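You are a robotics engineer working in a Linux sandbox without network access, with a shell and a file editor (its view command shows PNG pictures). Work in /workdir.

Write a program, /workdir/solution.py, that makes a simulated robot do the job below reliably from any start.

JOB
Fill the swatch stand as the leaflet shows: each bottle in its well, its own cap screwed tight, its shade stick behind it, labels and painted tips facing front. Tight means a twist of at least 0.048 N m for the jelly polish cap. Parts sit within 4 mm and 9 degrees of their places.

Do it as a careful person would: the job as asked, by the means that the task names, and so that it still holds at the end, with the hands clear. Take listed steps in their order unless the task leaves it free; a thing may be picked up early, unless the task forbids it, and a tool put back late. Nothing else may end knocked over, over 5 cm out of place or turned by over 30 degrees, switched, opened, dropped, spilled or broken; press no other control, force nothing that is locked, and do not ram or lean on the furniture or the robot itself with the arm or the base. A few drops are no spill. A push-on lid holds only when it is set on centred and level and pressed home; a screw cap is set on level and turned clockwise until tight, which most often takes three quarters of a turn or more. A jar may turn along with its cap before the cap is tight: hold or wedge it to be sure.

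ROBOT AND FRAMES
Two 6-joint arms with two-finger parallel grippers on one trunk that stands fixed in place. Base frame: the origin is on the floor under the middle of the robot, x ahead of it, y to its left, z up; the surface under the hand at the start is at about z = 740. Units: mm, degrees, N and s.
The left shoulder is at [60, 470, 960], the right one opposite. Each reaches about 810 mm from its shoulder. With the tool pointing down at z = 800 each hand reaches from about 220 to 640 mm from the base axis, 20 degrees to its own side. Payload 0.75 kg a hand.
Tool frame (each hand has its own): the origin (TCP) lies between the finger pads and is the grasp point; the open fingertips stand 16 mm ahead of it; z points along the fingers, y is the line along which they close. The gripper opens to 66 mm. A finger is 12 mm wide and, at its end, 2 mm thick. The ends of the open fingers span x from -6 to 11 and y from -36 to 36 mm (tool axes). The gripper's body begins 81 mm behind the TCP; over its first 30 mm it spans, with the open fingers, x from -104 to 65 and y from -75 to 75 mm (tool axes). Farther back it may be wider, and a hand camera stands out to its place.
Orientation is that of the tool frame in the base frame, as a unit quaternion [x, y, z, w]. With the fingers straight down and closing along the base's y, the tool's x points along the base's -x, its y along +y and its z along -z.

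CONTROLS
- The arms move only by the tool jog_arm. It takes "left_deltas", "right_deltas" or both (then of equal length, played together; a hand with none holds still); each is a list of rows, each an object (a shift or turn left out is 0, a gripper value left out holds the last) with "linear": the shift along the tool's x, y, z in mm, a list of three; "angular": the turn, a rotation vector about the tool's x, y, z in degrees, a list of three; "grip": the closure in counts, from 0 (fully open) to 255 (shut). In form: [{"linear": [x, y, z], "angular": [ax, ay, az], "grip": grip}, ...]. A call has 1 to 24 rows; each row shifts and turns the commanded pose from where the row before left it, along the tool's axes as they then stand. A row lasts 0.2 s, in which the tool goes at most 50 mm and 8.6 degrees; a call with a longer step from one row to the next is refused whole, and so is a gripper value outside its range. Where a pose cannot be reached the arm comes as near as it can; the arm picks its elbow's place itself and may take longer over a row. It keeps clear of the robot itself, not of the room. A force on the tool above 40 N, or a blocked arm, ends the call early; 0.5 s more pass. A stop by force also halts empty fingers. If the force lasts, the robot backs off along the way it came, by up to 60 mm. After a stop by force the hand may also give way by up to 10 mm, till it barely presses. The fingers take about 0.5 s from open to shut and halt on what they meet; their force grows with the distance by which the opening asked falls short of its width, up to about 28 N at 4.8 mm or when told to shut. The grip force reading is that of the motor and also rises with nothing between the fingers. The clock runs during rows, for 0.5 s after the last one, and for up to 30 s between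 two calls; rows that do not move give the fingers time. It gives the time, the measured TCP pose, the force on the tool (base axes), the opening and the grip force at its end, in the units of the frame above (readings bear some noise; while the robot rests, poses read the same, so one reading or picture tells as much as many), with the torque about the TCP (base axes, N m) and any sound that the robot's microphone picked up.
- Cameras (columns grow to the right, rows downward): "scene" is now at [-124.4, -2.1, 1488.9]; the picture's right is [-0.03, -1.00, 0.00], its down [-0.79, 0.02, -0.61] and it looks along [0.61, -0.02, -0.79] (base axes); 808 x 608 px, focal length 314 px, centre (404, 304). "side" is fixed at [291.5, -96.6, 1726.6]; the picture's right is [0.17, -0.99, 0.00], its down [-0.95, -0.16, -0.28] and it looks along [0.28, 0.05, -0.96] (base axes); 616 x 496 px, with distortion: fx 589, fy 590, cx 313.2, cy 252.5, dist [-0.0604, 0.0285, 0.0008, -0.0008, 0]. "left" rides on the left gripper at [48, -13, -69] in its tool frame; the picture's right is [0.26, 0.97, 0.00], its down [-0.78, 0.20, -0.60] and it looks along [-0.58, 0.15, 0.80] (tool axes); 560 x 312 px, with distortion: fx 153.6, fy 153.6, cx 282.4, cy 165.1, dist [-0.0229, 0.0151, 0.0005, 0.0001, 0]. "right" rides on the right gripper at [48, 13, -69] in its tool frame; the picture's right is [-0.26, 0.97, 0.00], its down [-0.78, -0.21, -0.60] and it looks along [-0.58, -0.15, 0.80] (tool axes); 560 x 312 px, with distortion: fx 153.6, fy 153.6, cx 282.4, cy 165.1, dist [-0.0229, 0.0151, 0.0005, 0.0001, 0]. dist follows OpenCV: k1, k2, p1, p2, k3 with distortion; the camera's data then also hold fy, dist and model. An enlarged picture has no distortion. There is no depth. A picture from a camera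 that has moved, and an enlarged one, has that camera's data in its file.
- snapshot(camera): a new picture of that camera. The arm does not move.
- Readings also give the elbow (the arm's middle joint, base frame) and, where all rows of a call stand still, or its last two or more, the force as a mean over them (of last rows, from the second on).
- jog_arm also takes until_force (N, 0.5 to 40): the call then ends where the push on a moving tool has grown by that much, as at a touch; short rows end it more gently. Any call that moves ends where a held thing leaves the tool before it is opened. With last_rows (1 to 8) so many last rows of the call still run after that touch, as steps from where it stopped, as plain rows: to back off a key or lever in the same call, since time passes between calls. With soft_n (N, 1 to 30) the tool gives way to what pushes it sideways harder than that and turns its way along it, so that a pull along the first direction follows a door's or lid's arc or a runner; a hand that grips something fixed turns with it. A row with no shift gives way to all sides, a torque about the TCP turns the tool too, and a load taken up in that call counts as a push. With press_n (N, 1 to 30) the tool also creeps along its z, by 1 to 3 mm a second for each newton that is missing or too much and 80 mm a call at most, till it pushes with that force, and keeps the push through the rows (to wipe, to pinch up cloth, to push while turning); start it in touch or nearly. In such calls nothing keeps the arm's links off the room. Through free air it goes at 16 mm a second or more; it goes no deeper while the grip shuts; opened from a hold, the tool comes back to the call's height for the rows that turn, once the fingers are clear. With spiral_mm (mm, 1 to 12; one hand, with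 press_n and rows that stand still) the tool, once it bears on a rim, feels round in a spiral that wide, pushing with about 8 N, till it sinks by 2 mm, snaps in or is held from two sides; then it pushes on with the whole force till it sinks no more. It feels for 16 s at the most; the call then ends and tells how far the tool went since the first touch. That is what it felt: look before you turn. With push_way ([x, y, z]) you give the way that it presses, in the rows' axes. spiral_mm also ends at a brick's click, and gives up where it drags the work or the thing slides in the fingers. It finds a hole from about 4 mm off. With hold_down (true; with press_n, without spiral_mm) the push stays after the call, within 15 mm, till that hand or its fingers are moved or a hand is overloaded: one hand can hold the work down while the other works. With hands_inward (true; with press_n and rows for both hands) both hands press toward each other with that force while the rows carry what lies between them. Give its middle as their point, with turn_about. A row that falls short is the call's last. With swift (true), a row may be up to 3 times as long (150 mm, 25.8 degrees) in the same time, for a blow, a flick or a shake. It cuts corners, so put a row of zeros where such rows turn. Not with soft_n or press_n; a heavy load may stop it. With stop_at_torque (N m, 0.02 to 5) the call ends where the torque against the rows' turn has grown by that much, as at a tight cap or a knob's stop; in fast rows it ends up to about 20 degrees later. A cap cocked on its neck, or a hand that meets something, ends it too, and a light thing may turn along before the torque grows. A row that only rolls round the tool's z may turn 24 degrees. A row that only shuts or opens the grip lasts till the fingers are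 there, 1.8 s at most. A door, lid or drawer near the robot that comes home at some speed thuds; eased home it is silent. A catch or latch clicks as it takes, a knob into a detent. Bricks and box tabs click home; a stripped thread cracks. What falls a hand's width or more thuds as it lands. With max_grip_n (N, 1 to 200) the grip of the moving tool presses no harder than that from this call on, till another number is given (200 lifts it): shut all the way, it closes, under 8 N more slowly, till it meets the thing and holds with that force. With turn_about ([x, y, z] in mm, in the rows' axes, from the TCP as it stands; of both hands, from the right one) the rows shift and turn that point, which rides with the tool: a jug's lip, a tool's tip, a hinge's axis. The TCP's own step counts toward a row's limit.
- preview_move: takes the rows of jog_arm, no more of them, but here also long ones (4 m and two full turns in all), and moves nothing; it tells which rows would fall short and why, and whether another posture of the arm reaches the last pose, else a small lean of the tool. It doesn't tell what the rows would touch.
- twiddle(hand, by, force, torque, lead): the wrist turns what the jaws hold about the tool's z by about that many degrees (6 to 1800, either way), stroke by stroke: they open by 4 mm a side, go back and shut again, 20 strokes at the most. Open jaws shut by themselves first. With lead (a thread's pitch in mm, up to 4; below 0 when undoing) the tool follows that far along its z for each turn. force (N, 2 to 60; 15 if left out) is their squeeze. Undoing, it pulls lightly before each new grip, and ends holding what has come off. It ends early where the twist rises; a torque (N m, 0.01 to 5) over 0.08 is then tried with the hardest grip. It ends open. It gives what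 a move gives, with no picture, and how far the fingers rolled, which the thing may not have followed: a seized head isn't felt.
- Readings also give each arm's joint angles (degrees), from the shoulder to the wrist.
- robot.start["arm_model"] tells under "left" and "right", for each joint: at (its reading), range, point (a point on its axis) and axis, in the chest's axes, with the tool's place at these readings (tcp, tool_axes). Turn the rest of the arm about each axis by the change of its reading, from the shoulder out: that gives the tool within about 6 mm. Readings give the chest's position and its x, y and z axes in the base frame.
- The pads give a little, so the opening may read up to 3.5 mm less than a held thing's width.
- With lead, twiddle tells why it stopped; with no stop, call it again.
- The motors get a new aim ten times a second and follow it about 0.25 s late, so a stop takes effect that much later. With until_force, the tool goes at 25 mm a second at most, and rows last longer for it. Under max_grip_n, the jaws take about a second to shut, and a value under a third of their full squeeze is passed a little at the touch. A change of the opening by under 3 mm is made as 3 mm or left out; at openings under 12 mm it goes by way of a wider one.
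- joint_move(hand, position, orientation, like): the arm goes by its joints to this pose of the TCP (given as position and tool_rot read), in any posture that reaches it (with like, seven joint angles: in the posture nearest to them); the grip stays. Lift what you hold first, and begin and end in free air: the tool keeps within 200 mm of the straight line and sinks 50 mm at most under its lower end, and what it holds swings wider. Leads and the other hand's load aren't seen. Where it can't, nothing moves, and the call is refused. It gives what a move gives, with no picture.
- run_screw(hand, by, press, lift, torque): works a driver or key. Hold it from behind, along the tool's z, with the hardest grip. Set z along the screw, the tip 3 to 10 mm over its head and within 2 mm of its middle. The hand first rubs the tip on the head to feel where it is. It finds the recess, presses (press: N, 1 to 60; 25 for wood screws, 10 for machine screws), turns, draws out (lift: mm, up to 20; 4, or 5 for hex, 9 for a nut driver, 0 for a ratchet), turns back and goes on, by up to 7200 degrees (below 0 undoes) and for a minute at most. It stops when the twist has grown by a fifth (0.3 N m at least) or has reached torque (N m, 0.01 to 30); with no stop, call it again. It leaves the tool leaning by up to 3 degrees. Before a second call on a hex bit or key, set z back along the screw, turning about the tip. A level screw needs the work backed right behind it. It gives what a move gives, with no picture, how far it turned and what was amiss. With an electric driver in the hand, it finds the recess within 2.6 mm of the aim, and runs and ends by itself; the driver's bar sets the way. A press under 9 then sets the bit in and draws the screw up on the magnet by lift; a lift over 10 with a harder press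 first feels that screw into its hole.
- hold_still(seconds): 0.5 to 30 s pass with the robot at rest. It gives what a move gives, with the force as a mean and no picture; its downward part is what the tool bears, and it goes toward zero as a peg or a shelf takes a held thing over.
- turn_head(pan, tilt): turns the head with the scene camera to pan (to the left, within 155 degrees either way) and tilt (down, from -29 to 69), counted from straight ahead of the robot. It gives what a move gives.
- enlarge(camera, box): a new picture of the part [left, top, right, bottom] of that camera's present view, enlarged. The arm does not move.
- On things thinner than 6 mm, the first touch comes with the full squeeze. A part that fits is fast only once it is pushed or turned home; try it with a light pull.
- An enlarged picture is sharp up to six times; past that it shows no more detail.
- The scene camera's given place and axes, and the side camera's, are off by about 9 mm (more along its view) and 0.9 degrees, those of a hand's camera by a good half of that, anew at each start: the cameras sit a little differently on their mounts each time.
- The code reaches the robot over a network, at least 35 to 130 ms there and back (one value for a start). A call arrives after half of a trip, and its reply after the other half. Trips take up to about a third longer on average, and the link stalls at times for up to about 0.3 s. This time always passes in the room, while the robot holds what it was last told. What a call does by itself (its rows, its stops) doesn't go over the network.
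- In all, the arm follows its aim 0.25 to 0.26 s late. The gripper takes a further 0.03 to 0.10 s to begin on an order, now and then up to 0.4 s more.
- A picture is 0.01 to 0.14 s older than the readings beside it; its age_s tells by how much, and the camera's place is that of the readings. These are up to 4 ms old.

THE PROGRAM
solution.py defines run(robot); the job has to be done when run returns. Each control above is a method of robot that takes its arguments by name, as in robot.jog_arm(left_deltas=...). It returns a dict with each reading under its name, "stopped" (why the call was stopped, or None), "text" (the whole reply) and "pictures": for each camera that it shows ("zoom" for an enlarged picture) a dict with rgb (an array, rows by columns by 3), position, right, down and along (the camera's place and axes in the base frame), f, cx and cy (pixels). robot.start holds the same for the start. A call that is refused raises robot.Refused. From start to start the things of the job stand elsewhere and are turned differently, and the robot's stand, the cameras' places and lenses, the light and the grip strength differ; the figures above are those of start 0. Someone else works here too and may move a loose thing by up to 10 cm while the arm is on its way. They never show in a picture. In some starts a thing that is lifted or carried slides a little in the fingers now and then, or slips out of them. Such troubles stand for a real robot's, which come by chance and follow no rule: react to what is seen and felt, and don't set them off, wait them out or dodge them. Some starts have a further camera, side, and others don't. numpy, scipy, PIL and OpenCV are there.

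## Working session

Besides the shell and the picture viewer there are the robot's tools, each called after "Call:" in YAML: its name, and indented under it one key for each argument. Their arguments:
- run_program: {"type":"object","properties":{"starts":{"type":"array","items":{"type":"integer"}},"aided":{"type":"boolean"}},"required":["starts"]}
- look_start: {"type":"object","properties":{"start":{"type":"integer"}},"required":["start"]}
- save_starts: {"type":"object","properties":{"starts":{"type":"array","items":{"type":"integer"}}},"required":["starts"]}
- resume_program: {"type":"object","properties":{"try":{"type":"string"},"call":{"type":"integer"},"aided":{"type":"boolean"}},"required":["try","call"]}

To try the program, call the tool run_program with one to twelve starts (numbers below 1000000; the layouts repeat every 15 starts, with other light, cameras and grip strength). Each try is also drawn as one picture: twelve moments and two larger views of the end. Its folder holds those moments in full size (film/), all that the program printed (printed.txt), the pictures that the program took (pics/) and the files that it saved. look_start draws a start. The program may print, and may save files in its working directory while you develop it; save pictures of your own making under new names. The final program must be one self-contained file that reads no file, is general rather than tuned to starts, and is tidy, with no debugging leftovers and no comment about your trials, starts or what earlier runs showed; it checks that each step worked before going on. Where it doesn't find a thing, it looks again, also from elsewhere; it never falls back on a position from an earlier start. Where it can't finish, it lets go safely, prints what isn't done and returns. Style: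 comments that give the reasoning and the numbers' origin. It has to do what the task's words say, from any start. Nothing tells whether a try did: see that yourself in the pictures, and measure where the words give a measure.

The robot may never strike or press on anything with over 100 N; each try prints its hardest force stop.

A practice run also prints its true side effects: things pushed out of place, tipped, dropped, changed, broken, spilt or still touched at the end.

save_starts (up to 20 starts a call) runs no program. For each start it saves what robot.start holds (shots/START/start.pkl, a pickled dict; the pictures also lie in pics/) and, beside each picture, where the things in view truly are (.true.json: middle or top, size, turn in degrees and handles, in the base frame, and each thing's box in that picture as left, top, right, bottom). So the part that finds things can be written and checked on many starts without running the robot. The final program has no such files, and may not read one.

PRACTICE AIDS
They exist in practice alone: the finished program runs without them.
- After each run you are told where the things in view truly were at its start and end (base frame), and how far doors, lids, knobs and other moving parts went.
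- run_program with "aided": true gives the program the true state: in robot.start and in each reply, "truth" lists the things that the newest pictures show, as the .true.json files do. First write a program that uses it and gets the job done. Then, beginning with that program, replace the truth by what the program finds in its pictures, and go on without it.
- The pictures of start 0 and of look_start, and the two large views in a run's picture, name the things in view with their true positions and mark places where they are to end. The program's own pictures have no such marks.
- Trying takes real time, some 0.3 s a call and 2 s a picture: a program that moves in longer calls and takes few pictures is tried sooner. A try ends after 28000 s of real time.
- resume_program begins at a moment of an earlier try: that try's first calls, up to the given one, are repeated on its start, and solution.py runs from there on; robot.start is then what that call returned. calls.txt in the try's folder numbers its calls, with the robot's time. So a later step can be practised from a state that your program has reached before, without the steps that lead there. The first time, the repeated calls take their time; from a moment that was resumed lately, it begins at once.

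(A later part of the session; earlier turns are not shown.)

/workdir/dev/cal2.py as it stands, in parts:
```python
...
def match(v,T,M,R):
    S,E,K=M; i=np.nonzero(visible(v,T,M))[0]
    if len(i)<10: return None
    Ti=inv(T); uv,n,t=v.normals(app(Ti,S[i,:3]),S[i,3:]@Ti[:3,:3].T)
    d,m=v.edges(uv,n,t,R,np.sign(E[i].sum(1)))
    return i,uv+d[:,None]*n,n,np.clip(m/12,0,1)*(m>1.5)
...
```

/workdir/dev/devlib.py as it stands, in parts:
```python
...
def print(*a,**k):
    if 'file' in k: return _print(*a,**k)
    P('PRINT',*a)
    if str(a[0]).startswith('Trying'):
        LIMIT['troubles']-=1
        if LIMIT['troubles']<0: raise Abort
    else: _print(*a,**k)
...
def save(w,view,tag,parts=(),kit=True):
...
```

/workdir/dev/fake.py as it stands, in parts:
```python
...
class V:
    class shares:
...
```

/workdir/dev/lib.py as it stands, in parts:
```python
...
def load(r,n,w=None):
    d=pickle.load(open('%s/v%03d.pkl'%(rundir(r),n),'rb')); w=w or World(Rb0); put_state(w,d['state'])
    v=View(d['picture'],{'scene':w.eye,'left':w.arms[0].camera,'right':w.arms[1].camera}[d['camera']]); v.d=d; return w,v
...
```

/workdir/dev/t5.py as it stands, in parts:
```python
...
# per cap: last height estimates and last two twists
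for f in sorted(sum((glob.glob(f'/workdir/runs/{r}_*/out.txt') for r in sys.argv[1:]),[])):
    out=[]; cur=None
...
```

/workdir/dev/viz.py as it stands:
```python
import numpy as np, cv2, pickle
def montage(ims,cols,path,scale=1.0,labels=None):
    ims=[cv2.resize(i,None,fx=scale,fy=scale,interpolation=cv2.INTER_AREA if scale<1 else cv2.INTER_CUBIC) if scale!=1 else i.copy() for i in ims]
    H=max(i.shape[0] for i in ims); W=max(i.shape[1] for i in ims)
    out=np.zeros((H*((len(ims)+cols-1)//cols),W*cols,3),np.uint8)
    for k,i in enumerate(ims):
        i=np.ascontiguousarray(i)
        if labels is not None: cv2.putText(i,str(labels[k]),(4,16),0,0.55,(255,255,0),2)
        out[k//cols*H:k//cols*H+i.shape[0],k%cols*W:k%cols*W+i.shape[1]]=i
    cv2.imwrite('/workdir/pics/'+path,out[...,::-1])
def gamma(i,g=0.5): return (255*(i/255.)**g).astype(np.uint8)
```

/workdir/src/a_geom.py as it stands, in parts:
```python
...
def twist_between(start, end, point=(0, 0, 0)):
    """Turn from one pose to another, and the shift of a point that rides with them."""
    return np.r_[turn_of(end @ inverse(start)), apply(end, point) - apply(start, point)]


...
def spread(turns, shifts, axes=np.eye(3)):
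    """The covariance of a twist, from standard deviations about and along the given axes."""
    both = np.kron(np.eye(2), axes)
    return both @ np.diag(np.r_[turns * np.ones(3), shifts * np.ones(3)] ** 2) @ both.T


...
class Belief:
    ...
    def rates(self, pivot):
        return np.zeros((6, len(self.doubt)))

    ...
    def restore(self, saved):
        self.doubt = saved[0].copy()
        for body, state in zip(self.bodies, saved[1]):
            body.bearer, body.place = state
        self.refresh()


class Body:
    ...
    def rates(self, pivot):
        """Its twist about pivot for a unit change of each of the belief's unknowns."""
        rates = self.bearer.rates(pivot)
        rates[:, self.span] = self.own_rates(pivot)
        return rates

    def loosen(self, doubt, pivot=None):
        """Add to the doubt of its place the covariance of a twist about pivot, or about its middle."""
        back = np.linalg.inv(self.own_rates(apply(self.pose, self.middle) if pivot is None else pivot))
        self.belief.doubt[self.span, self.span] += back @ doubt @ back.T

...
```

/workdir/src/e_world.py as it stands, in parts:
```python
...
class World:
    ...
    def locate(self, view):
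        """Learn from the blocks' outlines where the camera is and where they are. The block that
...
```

View /workdir/pics/a.png

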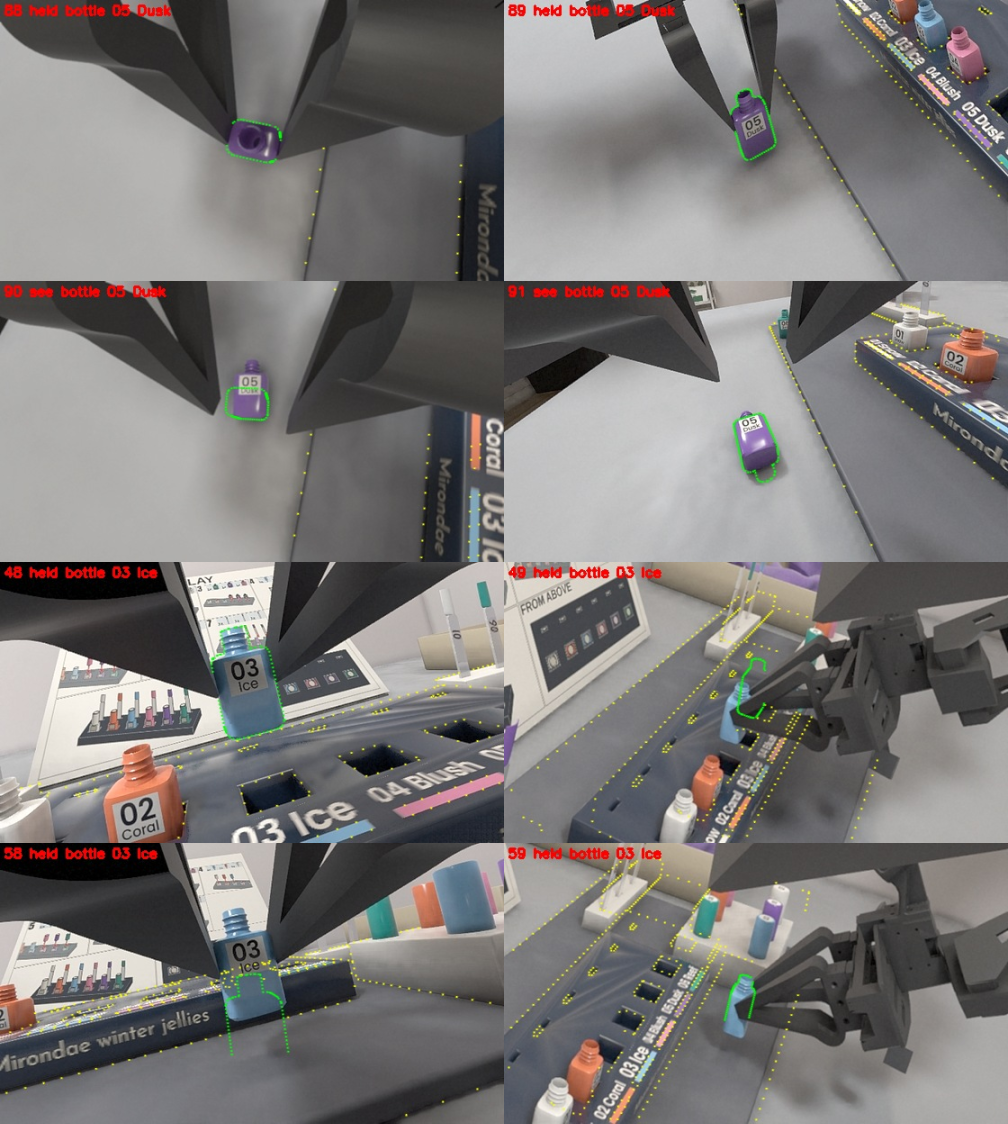

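```bash
cd /workdir/dev; cat > s11.py <<'E'
from lib import *
import re
cv2.setNumThreads(1)
# first across views after parking: how far off is the parked hand?
cases=[]
for f in sorted(sum((glob.glob(f'/workdir/runs/{r}_*/out.txt') for r in sys.argv[2:]),[])):
    run=f.split('/')[-2]
    for l in open(f):
        m=re.match(r'  held (\d+) (\d+) #\d+ \S+ \S+ (\S+) (\S+)',l)
        if m and (float(m.group(4))>12 or m.group(3)[1] in '012345'): cases.append((run,int(m.group(2)),m.group(3),float(m.group(4))))
for run,n,sh,tw in cases[int(sys.argv[1])::2]:
    w,v=load(run,n); arm=w.arms[v.camera.name=='right']; T=v.pose; s=w.belief.save()
    r=v.camera.rates(T[:3,3])-w.kit.mat.rates(T[:3,3]); sd=np.sqrt(np.diag(r@w.belief.doubt@r.T))[0]
    if sd<1: continue
    out=''
    for k in (0,1):
        w.belief.restore(s); arm.hand.loosen(spread(3,10)*k); w.locate(v)
        out+=' %s %s'%(''.join('%d'%min(9,v.shares[b]*10) if b in v.shares else '.' for b in w.kit.loose),str(twist_between(T,v.pose).round().astype(int)).replace('  ',' '))
    print(run[-6:],n,arm.name[0],sh,out,flush=True)
E
export OMP_NUM_THREADS=1; python s11.py 0 039 040 041 > /tmp/b0 & python s11.py 1 039 040 041 > /tmp/b1; wait; cat /tmp/b0 /tmp/b1 | sort | head -n 50
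```

```text
300002 94 l 947.5  947.5 [-3 1 0 3 22 -5] 979.6 [-3 1 0 3 -4 -6]
300008 113 l 957.5  957.5 [-2 1 0 3 19 -1] 988.7 [-2 1 0 3 -4 -5]
300009 49 l 04..0  04..0 [ 0 -1  0 -13  6  1] 97..5 [-2 2 0 6 -3 -3]
300013 347 r 08...  08... [ 1  0  0 -2  6 -12] 68... [ 1  0  0 -1  7 -16]
300013 369 r 08...  08... [ 1 -1  0 -3  6 -15] 97... [0 1 0 0 5 4]
rt1025 50 l 94..7  94..7 [-2 0 0 -3 9 6] 97..8 [-3 0 0 0 -6 -1]
rt1032 517 l 85..5  85..5 [-1 0 0 -3 17 10] 85..5 [-1 0 0 -3 18 12]
rt1033 325 l 866.5  866.5 [-1 0 0 -3 16 10] 788.7 [-2 0 0 -2 -3 4]
rt1033 442 l 909.5  909.5 [-2 0 0 -1 1 0] 989.5 [-1 0 0 -6 -2 3]
rt1048 337 r 08...  08... [ 1  0  0 -2  7 -12] 58... [ 1 -1  0 -2  8 -16]
rt1048 348 l 756.4  967.0 [-1 1 0 4 2 0] 967.0 [-1 1 0 4 2 0]
```

```bash
cd /workdir; wc -l src/*.py; cat src/a_geom.py src/b_model.py
```

```text
  260 src/a_geom.py
  291 src/b_model.py
  241 src/c_vision.py
  244 src/d_arm.py
  390 src/e_world.py
   84 src/f_plan.py
  394 src/g_work.py
 1904 total
import math
from collections import namedtuple
from functools import cached_property
from itertools import product

import cv2
import numpy as np
from scipy.ndimage import gaussian_filter1d
from scipy.spatial import ConvexHull
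from scipy.spatial.distance import cdist
from scipy.spatial.transform import Rotation

# --------------------------------------------------------------------------------------
# Poses: 4 x 4 matrices, in mm and degrees
# --------------------------------------------------------------------------------------
X, Y, Z = np.eye(3)
HERE = np.eye(4)
RAD = math.pi / 180


def turn(vector):
    """The rotation matrix of a rotation vector."""
    return cv2.Rodrigues(np.asarray(vector, float) * RAD)[0]


def turn_of(matrix):
    """The rotation vector of a rotation matrix (or of a pose)."""
    return Rotation.from_matrix(matrix[:3, :3]).as_rotvec() / RAD


def pose(rotation=np.eye(3), position=(0, 0, 0)):
    result = np.eye(4)
    result[:3, :3], result[:3, 3] = rotation, position
    return result


def shift(vector):
    return pose(position=vector)


def above(frame, height):
    return shift(height * Z) @ frame


def inverse(frame):
    return pose(frame[:3, :3].T, -frame[:3, :3].T @ frame[:3, 3])


def apply(frame, points):
    return np.asarray(points) @ frame[:3, :3].T + frame[:3, 3]


def unit(vectors):
    return vectors / (np.linalg.norm(vectors, axis=-1, keepdims=True) + 1e-12)


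def motion(twist, pivot):
    """The motion that turns about pivot by twist[:3] and then shifts by twist[3:]."""
    rotation = turn(twist[:3])
    return pose(rotation, pivot + twist[3:] - rotation @ pivot)


def twist_between(start, end, point=(0, 0, 0)):
    """Turn from one pose to another, and the shift of a point that rides with them."""
    return np.r_[turn_of(end @ inverse(start)), apply(end, point) - apply(start, point)]


def between(start, end, share):
    return motion(share * twist_between(start, end), start[:3, 3]) @ start


def repivot(old, new):
    """The matrix that turns a small twist about one pivot into the same twist about another."""
    result = np.eye(6)
    result[3:, :3] = np.cross(np.eye(3), new - old).T * RAD
    return result


def spread(turns, shifts, axes=np.eye(3)):
    """The covariance of a twist, from standard deviations about and along the given axes."""
    both = np.kron(np.eye(2), axes)
    return both @ np.diag(np.r_[turns * np.ones(3), shifts * np.ones(3)] ** 2) @ both.T


def yaw_of(frame):
    return math.atan2(frame[1, 0], frame[0, 0]) / RAD


def hand_pose(position, yaw=0, tilt=0):
    """Fingers down, swung forward by tilt, then turned about the vertical by yaw."""
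    return pose(turn(yaw * Z) @ turn((180 - tilt) * Y), position)


# --------------------------------------------------------------------------------------
# Shapes: everything is made of convex solids
# --------------------------------------------------------------------------------------
class Solid:
    """A convex solid, with its planes and with marks along its edges.

    step is the way in which the colour changes from the solid to what lies beside it in a
    picture (zero where that isn't known).
    """

    def __init__(self, corners, step=(0, 0, 0), spacing=1.5):
        self.corners = np.array(corners, float)
        self.step = unit(np.array(step, float))
        hull = ConvexHull(self.corners)
        self.planes = np.unique(hull.equations.round(4), axis=0)
        self.middle = (self.corners.min(0) + self.corners.max(0)) / 2
        self.radius = np.linalg.norm(self.corners - self.middle, axis=1).max()
        marks, left_over = [], spacing / 2
        for face, others in enumerate(hull.neighbors):
            for k, other in enumerate(others):
                normals = hull.equations[[face, other], :3]
                if other > face and normals[0] @ normals[1] < 0.9999:
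                    a, b = self.corners[np.delete(hull.simplices[face], k)]
                    length = np.linalg.norm(b - a)
                    marks += [[a + (b - a) * s / length, (b - a) / length, *normals]
                              for s in np.arange(left_over, length, spacing)]
                    left_over = (left_over - length) % spacing
        self.marks = np.array(marks)    # point, direction and the two faces' normals
        self.points = np.vstack([self.corners, self.marks[::math.ceil(4 / spacing), 0]])

    def outline(self, eye):
        """The marks that lie on the outline as seen from eye: point, direction, outward."""
        facing = ((self.marks[:, :1] - eye) * self.marks[:, 2:]).sum(2)
        marks = self.marks[facing[:, 0] * facing[:, 1] < 0]
        return np.stack([marks[:, 0], marks[:, 1], unit(marks[:, 2] + marks[:, 3]),
                         np.tile(self.step, (len(marks), 1))], 1)

    def distance(self, points):
        """How far the points lie outside (never more than the true distance)."""
        return (points @ self.planes[:, :3].T + self.planes[:, 3]).max(-1)

    def hides(self, eye, points, reach=1.0):
        """Whether the sight lines to the points, lengthened by reach, cut the solid."""
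        near = self.planes[:, :3] @ eye + self.planes[:, 3] + 0.1
        rate = (points - eye) @ self.planes[:, :3].T
        rate[abs(rate) < 1e-9] = 1e-9
        crossing = -near / rate
        return (np.where(rate < 0, crossing, 0).max(1).clip(0)
                < np.where(rate > 0, crossing, reach).min(1).clip(None, reach))


def box(xs, ys, zs, **more):
    return Solid([(x, y, z) for x in xs for y in ys for z in zs], **more)


def ring(radius, z, sides=24):
    angles = np.arange(sides) * 2 * math.pi / sides
    return np.c_[radius * np.cos(angles), radius * np.sin(angles), np.full(sides, z)]


def rounded(half_x, half_y, radius, z):
    """The corners of a level rectangle with rounded corners."""
    angles = np.linspace(0, math.pi / 2, 4)
    return np.array([(sx * (half_x - radius + radius * math.cos(a)),
                      sy * (half_y - radius + radius * math.sin(a)), z)
                     for sx in (1, -1) for sy in (1, -1) for a in angles])


def grid(xs, ys, zs):
    return np.array(list(product(xs, ys, zs)), float)


def gap(movers, fixed, least=25):
    """The least distance between two lists of (solid, pose); below zero where they overlap."""
    middles = np.array([apply(frame, solid.middle) for solid, frame in fixed])
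    radii = np.array([solid.radius for solid, _ in fixed])
    for solid, frame in movers:
        apart = np.linalg.norm(middles - apply(frame, solid.middle), axis=1) - radii - solid.radius
        for k in np.flatnonzero(apart < least):
            other, relative = fixed[k][0], inverse(fixed[k][1]) @ frame
            distance = other.distance(apply(relative, solid.points)).min()
            if distance < least + 20:       # else no edge of the other can come nearer
                least = min(least, distance, solid.distance(apply(inverse(relative), other.points)).min())
    return least


# --------------------------------------------------------------------------------------
# Bodies: everything whose pose is learnt from pictures
# --------------------------------------------------------------------------------------
class Belief:
    """The poses of all bodies and the covariance of all their errors, as one Kalman filter.

    A picture only shows how a body lies to a camera. Whether it was the body, the hand or the
    arm's joints that were off is decided by how sure each of them was.
    """
    pose = HERE     # it bears the bodies that stand on their own

    def __init__(self):
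        self.belief, self.bodies, self.doubt = self, [], np.zeros((0, 0))

    def rates(self, pivot):
        return np.zeros((6, len(self.doubt)))

    def refresh(self):
        for body in self.bodies:
            body.refresh()

    def correct(self, change):
        for body in self.bodies:
            body.correct(change[body.span])
        self.refresh()

    def save(self):
        return self.doubt.copy(), [(body.bearer, body.place) for body in self.bodies]

    def restore(self, saved):
        self.doubt = saved[0].copy()
        for body, state in zip(self.bodies, saved[1]):
            body.bearer, body.place = state
        self.refresh()


class Body:
    """It rides at a place on its bearer, and has six of the belief's unknowns: a twist in its own
    frame. Without a bearer its pose is not known."""
    solids, middle = [], np.zeros(3)

    def __init__(self, bearer, place=HERE):
        self.belief, self.bearer, self.place = bearer.belief, bearer, place
        self.span = slice(len(self.belief.doubt), len(self.belief.doubt) + 6)
        self.belief.doubt = np.pad(self.belief.doubt, (0, 6))
        self.belief.bodies.append(self)
        self.refresh()

    @property
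    def shapes(self):
        return [(solid, self.pose) for solid in self.solids] if self.bearer else []

    def refresh(self):
        self.pose = self.bearer.pose @ self.place if self.bearer else None

    def correct(self, change):
        self.place = self.place @ pose(turn(change[:3]), change[3:])

    def own_rates(self, pivot):
        return repivot(self.pose[:3, 3], pivot) @ np.kron(np.eye(2), self.pose[:3, :3])

    def rates(self, pivot):
        """Its twist about pivot for a unit change of each of the belief's unknowns."""
        rates = self.bearer.rates(pivot)
        rates[:, self.span] = self.own_rates(pivot)
        return rates

    def loosen(self, doubt, pivot=None):
        """Add to the doubt of its place the covariance of a twist about pivot, or about its middle."""
        back = np.linalg.inv(self.own_rates(apply(self.pose, self.middle) if pivot is None else pivot))
        self.belief.doubt[self.span, self.span] += back @ doubt @ back.T

    def scale_doubt(self, factor):
        self.belief.doubt[self.span] *= factor
        self.belief.doubt[:, self.span] *= factor

    def move_to(self, bearer, frame=HERE):
        """Give it a new bearer and pose, as yet without doubt."""
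        self.bearer, self.place = bearer, inverse(bearer.pose) @ frame if bearer else HERE
        self.scale_doubt(0)
        self.belief.refresh()


# --------------------------------------------------------------------------------------
# The kit, measured in enlarged pictures. All work is done in the frame in which the kit is
# first seen: its origin is the middle of the row of wells on the stand's top, x points to the
# back, y to the left.
# --------------------------------------------------------------------------------------
NAMES = ('01 Snow', '02 Coral', '03 Ice', '04 Blush', '05 Dusk', '06 Reef')
COLOURS = np.array([(235, 232, 228), (225, 100, 45), (115, 170, 220),
                    (220, 115, 160), (115, 60, 175), (25, 140, 120)], float)
# The colours less their grey. Beside a coloured part its hue fades; beside a white one any
# edge counts.
HUES = unit(COLOURS - COLOURS.mean(1, keepdims=True)) * (np.arange(6) > 0)[:, None]
LIGHTER, DARKER = np.ones(3), -np.ones(3)
TABLE_Z, MAT_Z, MAT_FRONT = -32.0, -24.0, -95.0
WELLS = [np.array([0, 46 * (2.5 - i), 0]) for i in range(6)]
SLOTS = [well + 44.7 * X for well in WELLS]
BAR = -26.2 * X     # before each well is a bar of its shade, with its name in white behind it
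LEAFLET = box((145, 3000), (-2000, 2000), (TABLE_Z, 330), spacing=2000)     # it stands somewhere in here
PLATFORM = box((-300, 230), (-700, 700), (600, 850), spacing=500)       # the robot's, in the base frame


def patch(middle, half_x, half_y, step=(0, 0, 0), spacing=9):
    """A flat rectangle on the stand's top."""
    return box(middle[0] + np.array([-half_x, half_x]), middle[1] + np.array([-half_y, half_y]),
               (0, 0.02), step=step, spacing=spacing)


def sliding(angle, distance):
    """The doubt of a thing that may have slid on a level top."""
    return spread((0, 0, angle), (distance, distance, 0))


class Block(Body):
    """A box that bears things, with patches on its top. All but the table lie loose."""

    def __init__(self, bearer, solid, patches=()):
        super().__init__(bearer)
        self.solids, self.patches = [solid], list(patches)
        self.middle, self.top = solid.middle, solid.corners[:, 2].max()

    def marks(self, view, screens):
        return visible_marks(view, self.solids + self.patches, self.pose, screens)

    def is_under(self, point):
        return self.solids[0].distance(np.r_[apply(inverse(self.pose), point)[:2], self.middle[2]]) < 0


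class Kit:
    def __init__(self, belief):
        self.table = Block(belief, box((-400, 400), (-900, 900), (TABLE_Z - 50, TABLE_Z), spacing=500))
        self.mat = Block(belief, box((MAT_FRONT, 124.7), (-309.7, 309.7), (TABLE_Z, MAT_Z), step=LIGHTER, spacing=6))
        bars = [patch(well + BAR, 1.75, 18.95, (50, 60, 80) - colour, 3) for well, colour in zip(WELLS, COLOURS)]
        holes = ([patch(well, 8.7, 11.75, LIGHTER, 3) for well in WELLS]
                 + [patch(slot, 1.65, 5.75, LIGHTER, 2) for slot in SLOTS])
        self.stand = Block(self.mat, box((-30.4, 60.85), (-141.8, 141.8), (MAT_Z, 0), spacing=4), bars + holes)
        self.rack = Block(self.mat, box((-78, 7.9), (-298.2, -172.4), (MAT_Z, 5.7), step=DARKER, spacing=3))
        self.holders = [Block(self.mat, box((74.8, 96.6), (side * 178.4, side * 298), (MAT_Z, -5.2),
                                            step=DARKER, spacing=3)) for side in (1, -1)]
        self.loose = [self.mat, self.stand, self.rack] + self.holders
        self.blocks = [self.table] + self.loose

    def block_under(self, point):
        return max((block for block in self.blocks if block.is_under(point)),
                   key=lambda block: block.top, default=self.table)


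# --------------------------------------------------------------------------------------
# The hand, in the tool's frame
# --------------------------------------------------------------------------------------
def finger(side, sections, **more):
    """A finger of the shut hand, from cross-sections (z, x from, x to, y from, y to)."""
    return Solid([(x, side * y, z) for z, x0, x1, y0, y1 in sections
                  for x in (x0, x1) for y in (y0, y1)], **more)


# The fingers are wedges that lean inward, so they pinch with their ends.
WEDGE = ((16, -0.3, 9.7, -0.1, 1.55), (-20, -14.1, 15.9, 3.5, 17.6))
PINCH = np.array([4.7, 0, 16])      # the middle between their ends
FINGER_ENDS = {side: finger(side, WEDGE, step=LIGHTER, spacing=1) for side in (1, -1)}
FINGER_ROOTS = {side: finger(side, (WEDGE[1], (-45, -25, 30, 6.5, 26), (-81, -30, 32, 10, 26)), spacing=6)
                for side in (1, -1)}
PALM = [box((-30, 30), (-75, 75), (-160, -81), spacing=12),      # rail and motor
        box((34, 65), (-27, 27), (-100, -62), spacing=6),        # camera
        box((-104, -30), (-30, 30), (-150, -81), spacing=12)]    # bracket


def finger_shapes(frame, opening, *sets):
    return [(fingers[side], frame @ shift(side * opening / 2 * Y)) for fingers in sets for side in (1, -1)]


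def hand_shapes(frame, opening):
    return finger_shapes(frame, opening, FINGER_ENDS, FINGER_ROOTS) + [(solid, frame) for solid in PALM]


def grasp_of(height, yaw, tilt, depth=2):
    """The tool's pose in a part's frame with the fingers' ends depth mm past the part's axis."""
    return hand_pose(height * Z, yaw, tilt) @ shift(depth * Z - PINCH)


# --------------------------------------------------------------------------------------
# The parts. A part's z runs up its axis and its front faces -x.
# --------------------------------------------------------------------------------------
Grasp = namedtuple('Grasp', 'tool width cost final')    # final: the part can be set into its goal so


class Part(Body):
    """What each kind of part tells of itself:

    solids    its shape; the last two have its colour
    middle    its centre of mass; painted is the middle of its colour
    printed   points on its number, and the way in which that faces
    stickers  where it may be white, whichever way it is turned
    rests     the turns in which it can lie or stand on a level top, the usual one first
    seats     (block, place) of the holes in which it may stand, its goal first; play is the
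              doubt of its pose in one
    grasps    with a positive tilt the camera is on the side of its foot
    leeways   (turn within the play of its goal, cost) with which it may be set in
    entries   (a point of it, the height of the mouth that this has to enter at its goal, whether
              it can be rocked on the rim there without swinging aside in the fingers)
    tolerance how well it is lined up over such a mouth in x and y: half of what the mouth allows
    stages    (place on the mat, cost) where it can be put down for a new grip
    topples   places on the mat from which, let go, it falls onto its better side
    lift      how far it has to rise to be well clear of a seat
    """
    spins = [HERE]      # turns that leave it as it is
    stickers, leeways = [], [(HERE, 0)]

    def __init__(self, kit, shade):
        super().__init__(kit.table)
        self.move_to(None)
        self.kit, self.shade, self.name = kit, shade, f'{type(self).__name__.lower()} {NAMES[shade]}'
        self.last_grasp, self.failed_grasps, self.final_grip = None, [], False
        self.turned = 0     # how far it has been screwed since it was last taken

    @property
    def seat_poses(self):
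        return [block.pose @ place for block, place in self.seats]

    @property
    def goal(self):
        return self.seat_poses[0]

    @property
    def at_rest(self):
        return isinstance(self.bearer, Block)

    def marks(self, view, screens):
        return visible_marks(view, self.solids, self.pose, screens, True)

    def topples(self, middle):
        return []

    def lying_stages(self, middle, rests):
        """On its side on the bare table, where it may roll or is hard to take again; so these are dear."""
        return [(self.resting(turn(yaw * Z) @ rest, self.middle, np.array([-170, middle + y]), TABLE_Z), 4)
                for rest in rests for y in (-150, 0, 150) for yaw in range(0, 360, 30)]

    def resting(self, rotation, point, over, level):
        """Its pose when it rests on a level top with a point of it over a place."""
        lowest = min((solid.corners @ rotation[2]).min() for solid in self.solids)
        return pose(rotation, np.r_[over[:2] - (rotation @ point)[:2], level - lowest])

    def fits_seat(self, frame, seat):
        """Whether a pose is one in a seat. There it can't be more than a little out of true."""
        miss = inverse(seat) @ frame
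        askew = min(np.linalg.norm(turn_of(miss @ spin)) for spin in self.spins)
        return askew < 15 and np.linalg.norm(miss[:3, 3] * (1, 1, 0.6)) < 4

    def is_at(self, seat):
        return self.at_rest and self.fits_seat(self.pose, seat)

    def lay(self, frame, slack=1.0):
        """Take it to be at rest at about this pose: in a seat, or else on whatever is under it."""
        for (block, _), seat in zip(self.seats, self.seat_poses):
            if self.fits_seat(frame, seat):
                self.move_to(block, seat)
                return self.loosen(self.play, seat[:3, 3])
        over, rotation = apply(frame, self.middle), frame[:3, :3]
        up = max(((rest @ spin[:3, :3])[2] for rest in self.rests for spin in self.spins), key=rotation[2].dot)
        level = Rotation.align_vectors([Z], [rotation @ up])[0].as_matrix() @ rotation
        block = self.kit.block_under(over)
        self.move_to(block, self.resting(level, self.middle, over, block.top))
        self.loosen(spread((0.5, 0.5, 7), (3, 3, 0.4)) * slack ** 2)


class Bottle(Part):
    """Body and neck; the origin is under its foot."""
    middle, painted, lift = 16 * Z, 18 * Z, 28
    printed = grid([-8], np.arange(-5, 5.1, 0.5), np.arange(16, 26.1, 0.5)), -X
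    stickers = [box((side * 7.8, side * 8), (-7.5, 7.5), (9, 26), spacing=9) for side in (1, -1)]
    rests = [np.eye(3), turn(90 * Y), turn(-90 * Y), turn(90 * X), turn(-90 * X)]
    play = spread((1, 1, 4), (0.7, 0.7, 0.3))
    grasps = [Grasp(grasp_of(21, yaw, tilt), 16 if yaw % 180 else 22, yaw % 180 / 60 + abs(tilt - 36) / 60,
                    yaw == 0 and 20 <= tilt <= 60)
              for yaw in (0, 90, 180, 270)
              for tilt in (-90, -70, -55, -25, 0, 12, 20, 28, 36, 44, 52, 60, 75, 90, 110)]
    entries, tolerance = [(0 * Z, 0, True)], np.array([0.9, 0.9])

    def __init__(self, kit, shade):
        super().__init__(kit, shade)
        levels = ((2.2, 0), (0.7, 0.9), (0, 2.6), (0, 28.3), (0.8, 30.1), (2.6, 30.9))
        body = [rounded(8 - inset, 11.1 - inset, 3.9 - 0.7 * inset, z) for inset, z in levels]
        self.solids = [Solid(np.vstack(corners), -HUES[shade])
                       for corners in (body, [ring(5.15, 30.5), ring(5.15, 39.8)])]
        self.seats = [(kit.stand, shift(WELLS[shade] - 13 * Z))]

    def stages(self, middle):
        upright = [(pose(turn(yaw * Z), (x, middle + y, z)), cost)
                   for x, z, cost in ((-66, MAT_Z, 0), (-130, TABLE_Z, 0.6), (-180, TABLE_Z, 1))
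                   for y in (-120, -60, -30, 0, 30, 60, 120) for yaw in range(0, 360, 15)]
        return upright + self.lying_stages(middle, self.rests[1:])


class Cap(Part):
    """Body and brush; the origin is the middle of its rim."""
    middle, painted, lift = 15 * Z, 15 * Z, 36
    printed = grid(np.arange(-4, 4.1, 0.5), np.arange(-4, 4.1, 0.5), [34.3]), Z
    stickers = [Solid(np.vstack([ring(6.6, 34.2), ring(6.6, 34.3)]), spacing=9)]
    rests = [turn(90 * Y), turn(180 * Y)]
    spins = [pose(turn(angle * Z)) for angle in range(0, 360, 15)]
    play = spread((1.5, 1.5, 0.1), (1.2, 1.2, 1.5))
    grasps = [Grasp(grasp_of(21, 0, tilt), 16.4, abs(tilt - 32) / 60, 12 <= tilt <= 65)
              for tilt in (-90, -70, -55, 0, 12, 20, 28, 36, 44, 52, 58, 65, 75, 90, 110, 130)]
    entries, tolerance = [(-24 * Z, 27, False), (0 * Z, 27, True)], np.array([0.7, 0.7])

    def __init__(self, kit, shade, bottle):
        super().__init__(kit, shade)
        self.solids = [Solid(np.vstack(corners), -HUES[shade]) for corners in (
            [ring(8.2, 0), ring(8.2, 33.7), ring(7.6, 34.3)], [ring(1.5, 0.4, 8), ring(1.5, -24, 8)])]
        # Set on, its rim is at 22; tight, at 18.
        self.seats = [(kit.stand, shift(WELLS[shade] + 20 * Z))] + [
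            (kit.rack, shift(hole)) for hole in grid((-60.5, -10.5), (-190, -235, -280), [kit.rack.top])]
        self.bottle = bottle

    @property
    def goal(self):
        """It follows the bottle's neck, since the bottle has play in its well."""
        seat = self.seat_poses[0]
        if self.bottle.is_at(self.bottle.goal):
            seat[:2, 3] = apply(self.bottle.pose, 40 * Z)[:2]
        return seat

    def stages(self, middle):
        return self.lying_stages(middle, self.rests[:1])


class Stick(Part):
    """A clear blade and the two halves of an arched, painted tip; the origin is under its foot."""
    middle, painted, lift = 47 * Z, 88 * Z, 28
    printed = grid([-0.7], np.arange(-4, 4.1, 0.4), np.arange(51, 63.1, 0.4)), -X
    rests = [turn(90 * Y), turn(-90 * Y)]
    play = spread((1.2, 1.5, 3), (0.6, 0.5, 0.4))
    # Held any higher, its foot is out of the camera's view.
    grasps = [Grasp(grasp_of(69, 0, tilt, 5), 10.3, abs(tilt - 40) / 40, tilt <= 68)
              for tilt in (28, 36, 44, 50, 56, 62, 68, 75)]
    # Lying flat, it is pinched with the fingers on the ground, 1.4 mm under its axis. Upright
    # fingers get more of it than those that touch with a corner.
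    grasps += [Grasp(grasp_of(69, yaw, tilt, (1.4 - 5 * math.cos(tilt * RAD)) / math.sin(tilt * RAD)),
                     10.3, 8 + (90 - tilt) / 4, False) for yaw in (0, 180) for tilt in (60, 75, 90)]
    # The middle slots lie at the end of the arms' reach. Each degree by which it is turned and
    # leant toward a shoulder brings the wrist 3.6 mm nearer to that.
    leeways = [(pose(turn((angle, 0, angle))), (angle / 2.5) ** 2) for angle in (0, 2, -2, 3, -3, 4, -4)]
    entries, tolerance = [(0 * Z, 0, False)], np.array([0.45, 0.9])

    def __init__(self, kit, shade):
        super().__init__(kit, shade)
        # Only the foot and the tip show where it is lengthwise, so they get the most marks.
        blade = [Solid([(x, side * y, z) for x in (-0.7, 0.7) for side in (1, -1) for y, z in edge], spacing=spacing)
                 for edge, spacing in ((((3.7, 0), (5.15, 1.6), (5.15, 5)), 0.6),
                                       (((5.15, 2), (5.15, 73.5), (2.5, 78)), 2))]
        arch = ((-1.5, -0.3, 75.9), (-1.2, 2, 76.2), (-0.1, 4.2, 77.4), (0.9, 5.45, 79.3))
        halves = [[(x + d, side * y, z) for x, y, low in arch for d in (0, 0.5) for z in (low, 100)]
                  for side in (1, -1)]
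        self.solids = blade + [Solid(half, -HUES[shade], 0.8) for half in halves]
        # In the holders the sticks lean forward by their play.
        self.seats = [(kit.stand, shift(SLOTS[shade] - 18 * Z))] + [
            (holder, pose(turn(-2.3 * Y), (84.3, side * y, -21.6)))
            for holder, side in zip(kit.holders, (1, -1)) for y in (195, 238, 281)]

    def stages(self, middle):
        """It is laid face up on the mat with its upper part over the front edge, where the
        fingers can reach round it. Its centre of mass stays 11 mm inside of that edge."""
        jutting = [(pose(turn(yaw * Z) @ self.rests[0], (MAT_FRONT, middle + y, MAT_Z + 0.7)) @ shift(-58 * Z), 0)
                   for y in range(-60, 61, 15) for yaw in (145, 155, 165, 195, 205, 215)]
        return jutting + self.lying_stages(middle, self.rests[1:])

    def topples(self, middle):
        """Face down, it can't be taken so as to go in. It is then stood on the table, leaning back."""
        return [pose(turn(yaw * Z) @ turn(20 * Y), (x, middle + y, TABLE_Z + 0.5))
                for x in (-120, -170) for y in (-150, -50, 50, 150) for yaw in range(90, 271, 30)]
```

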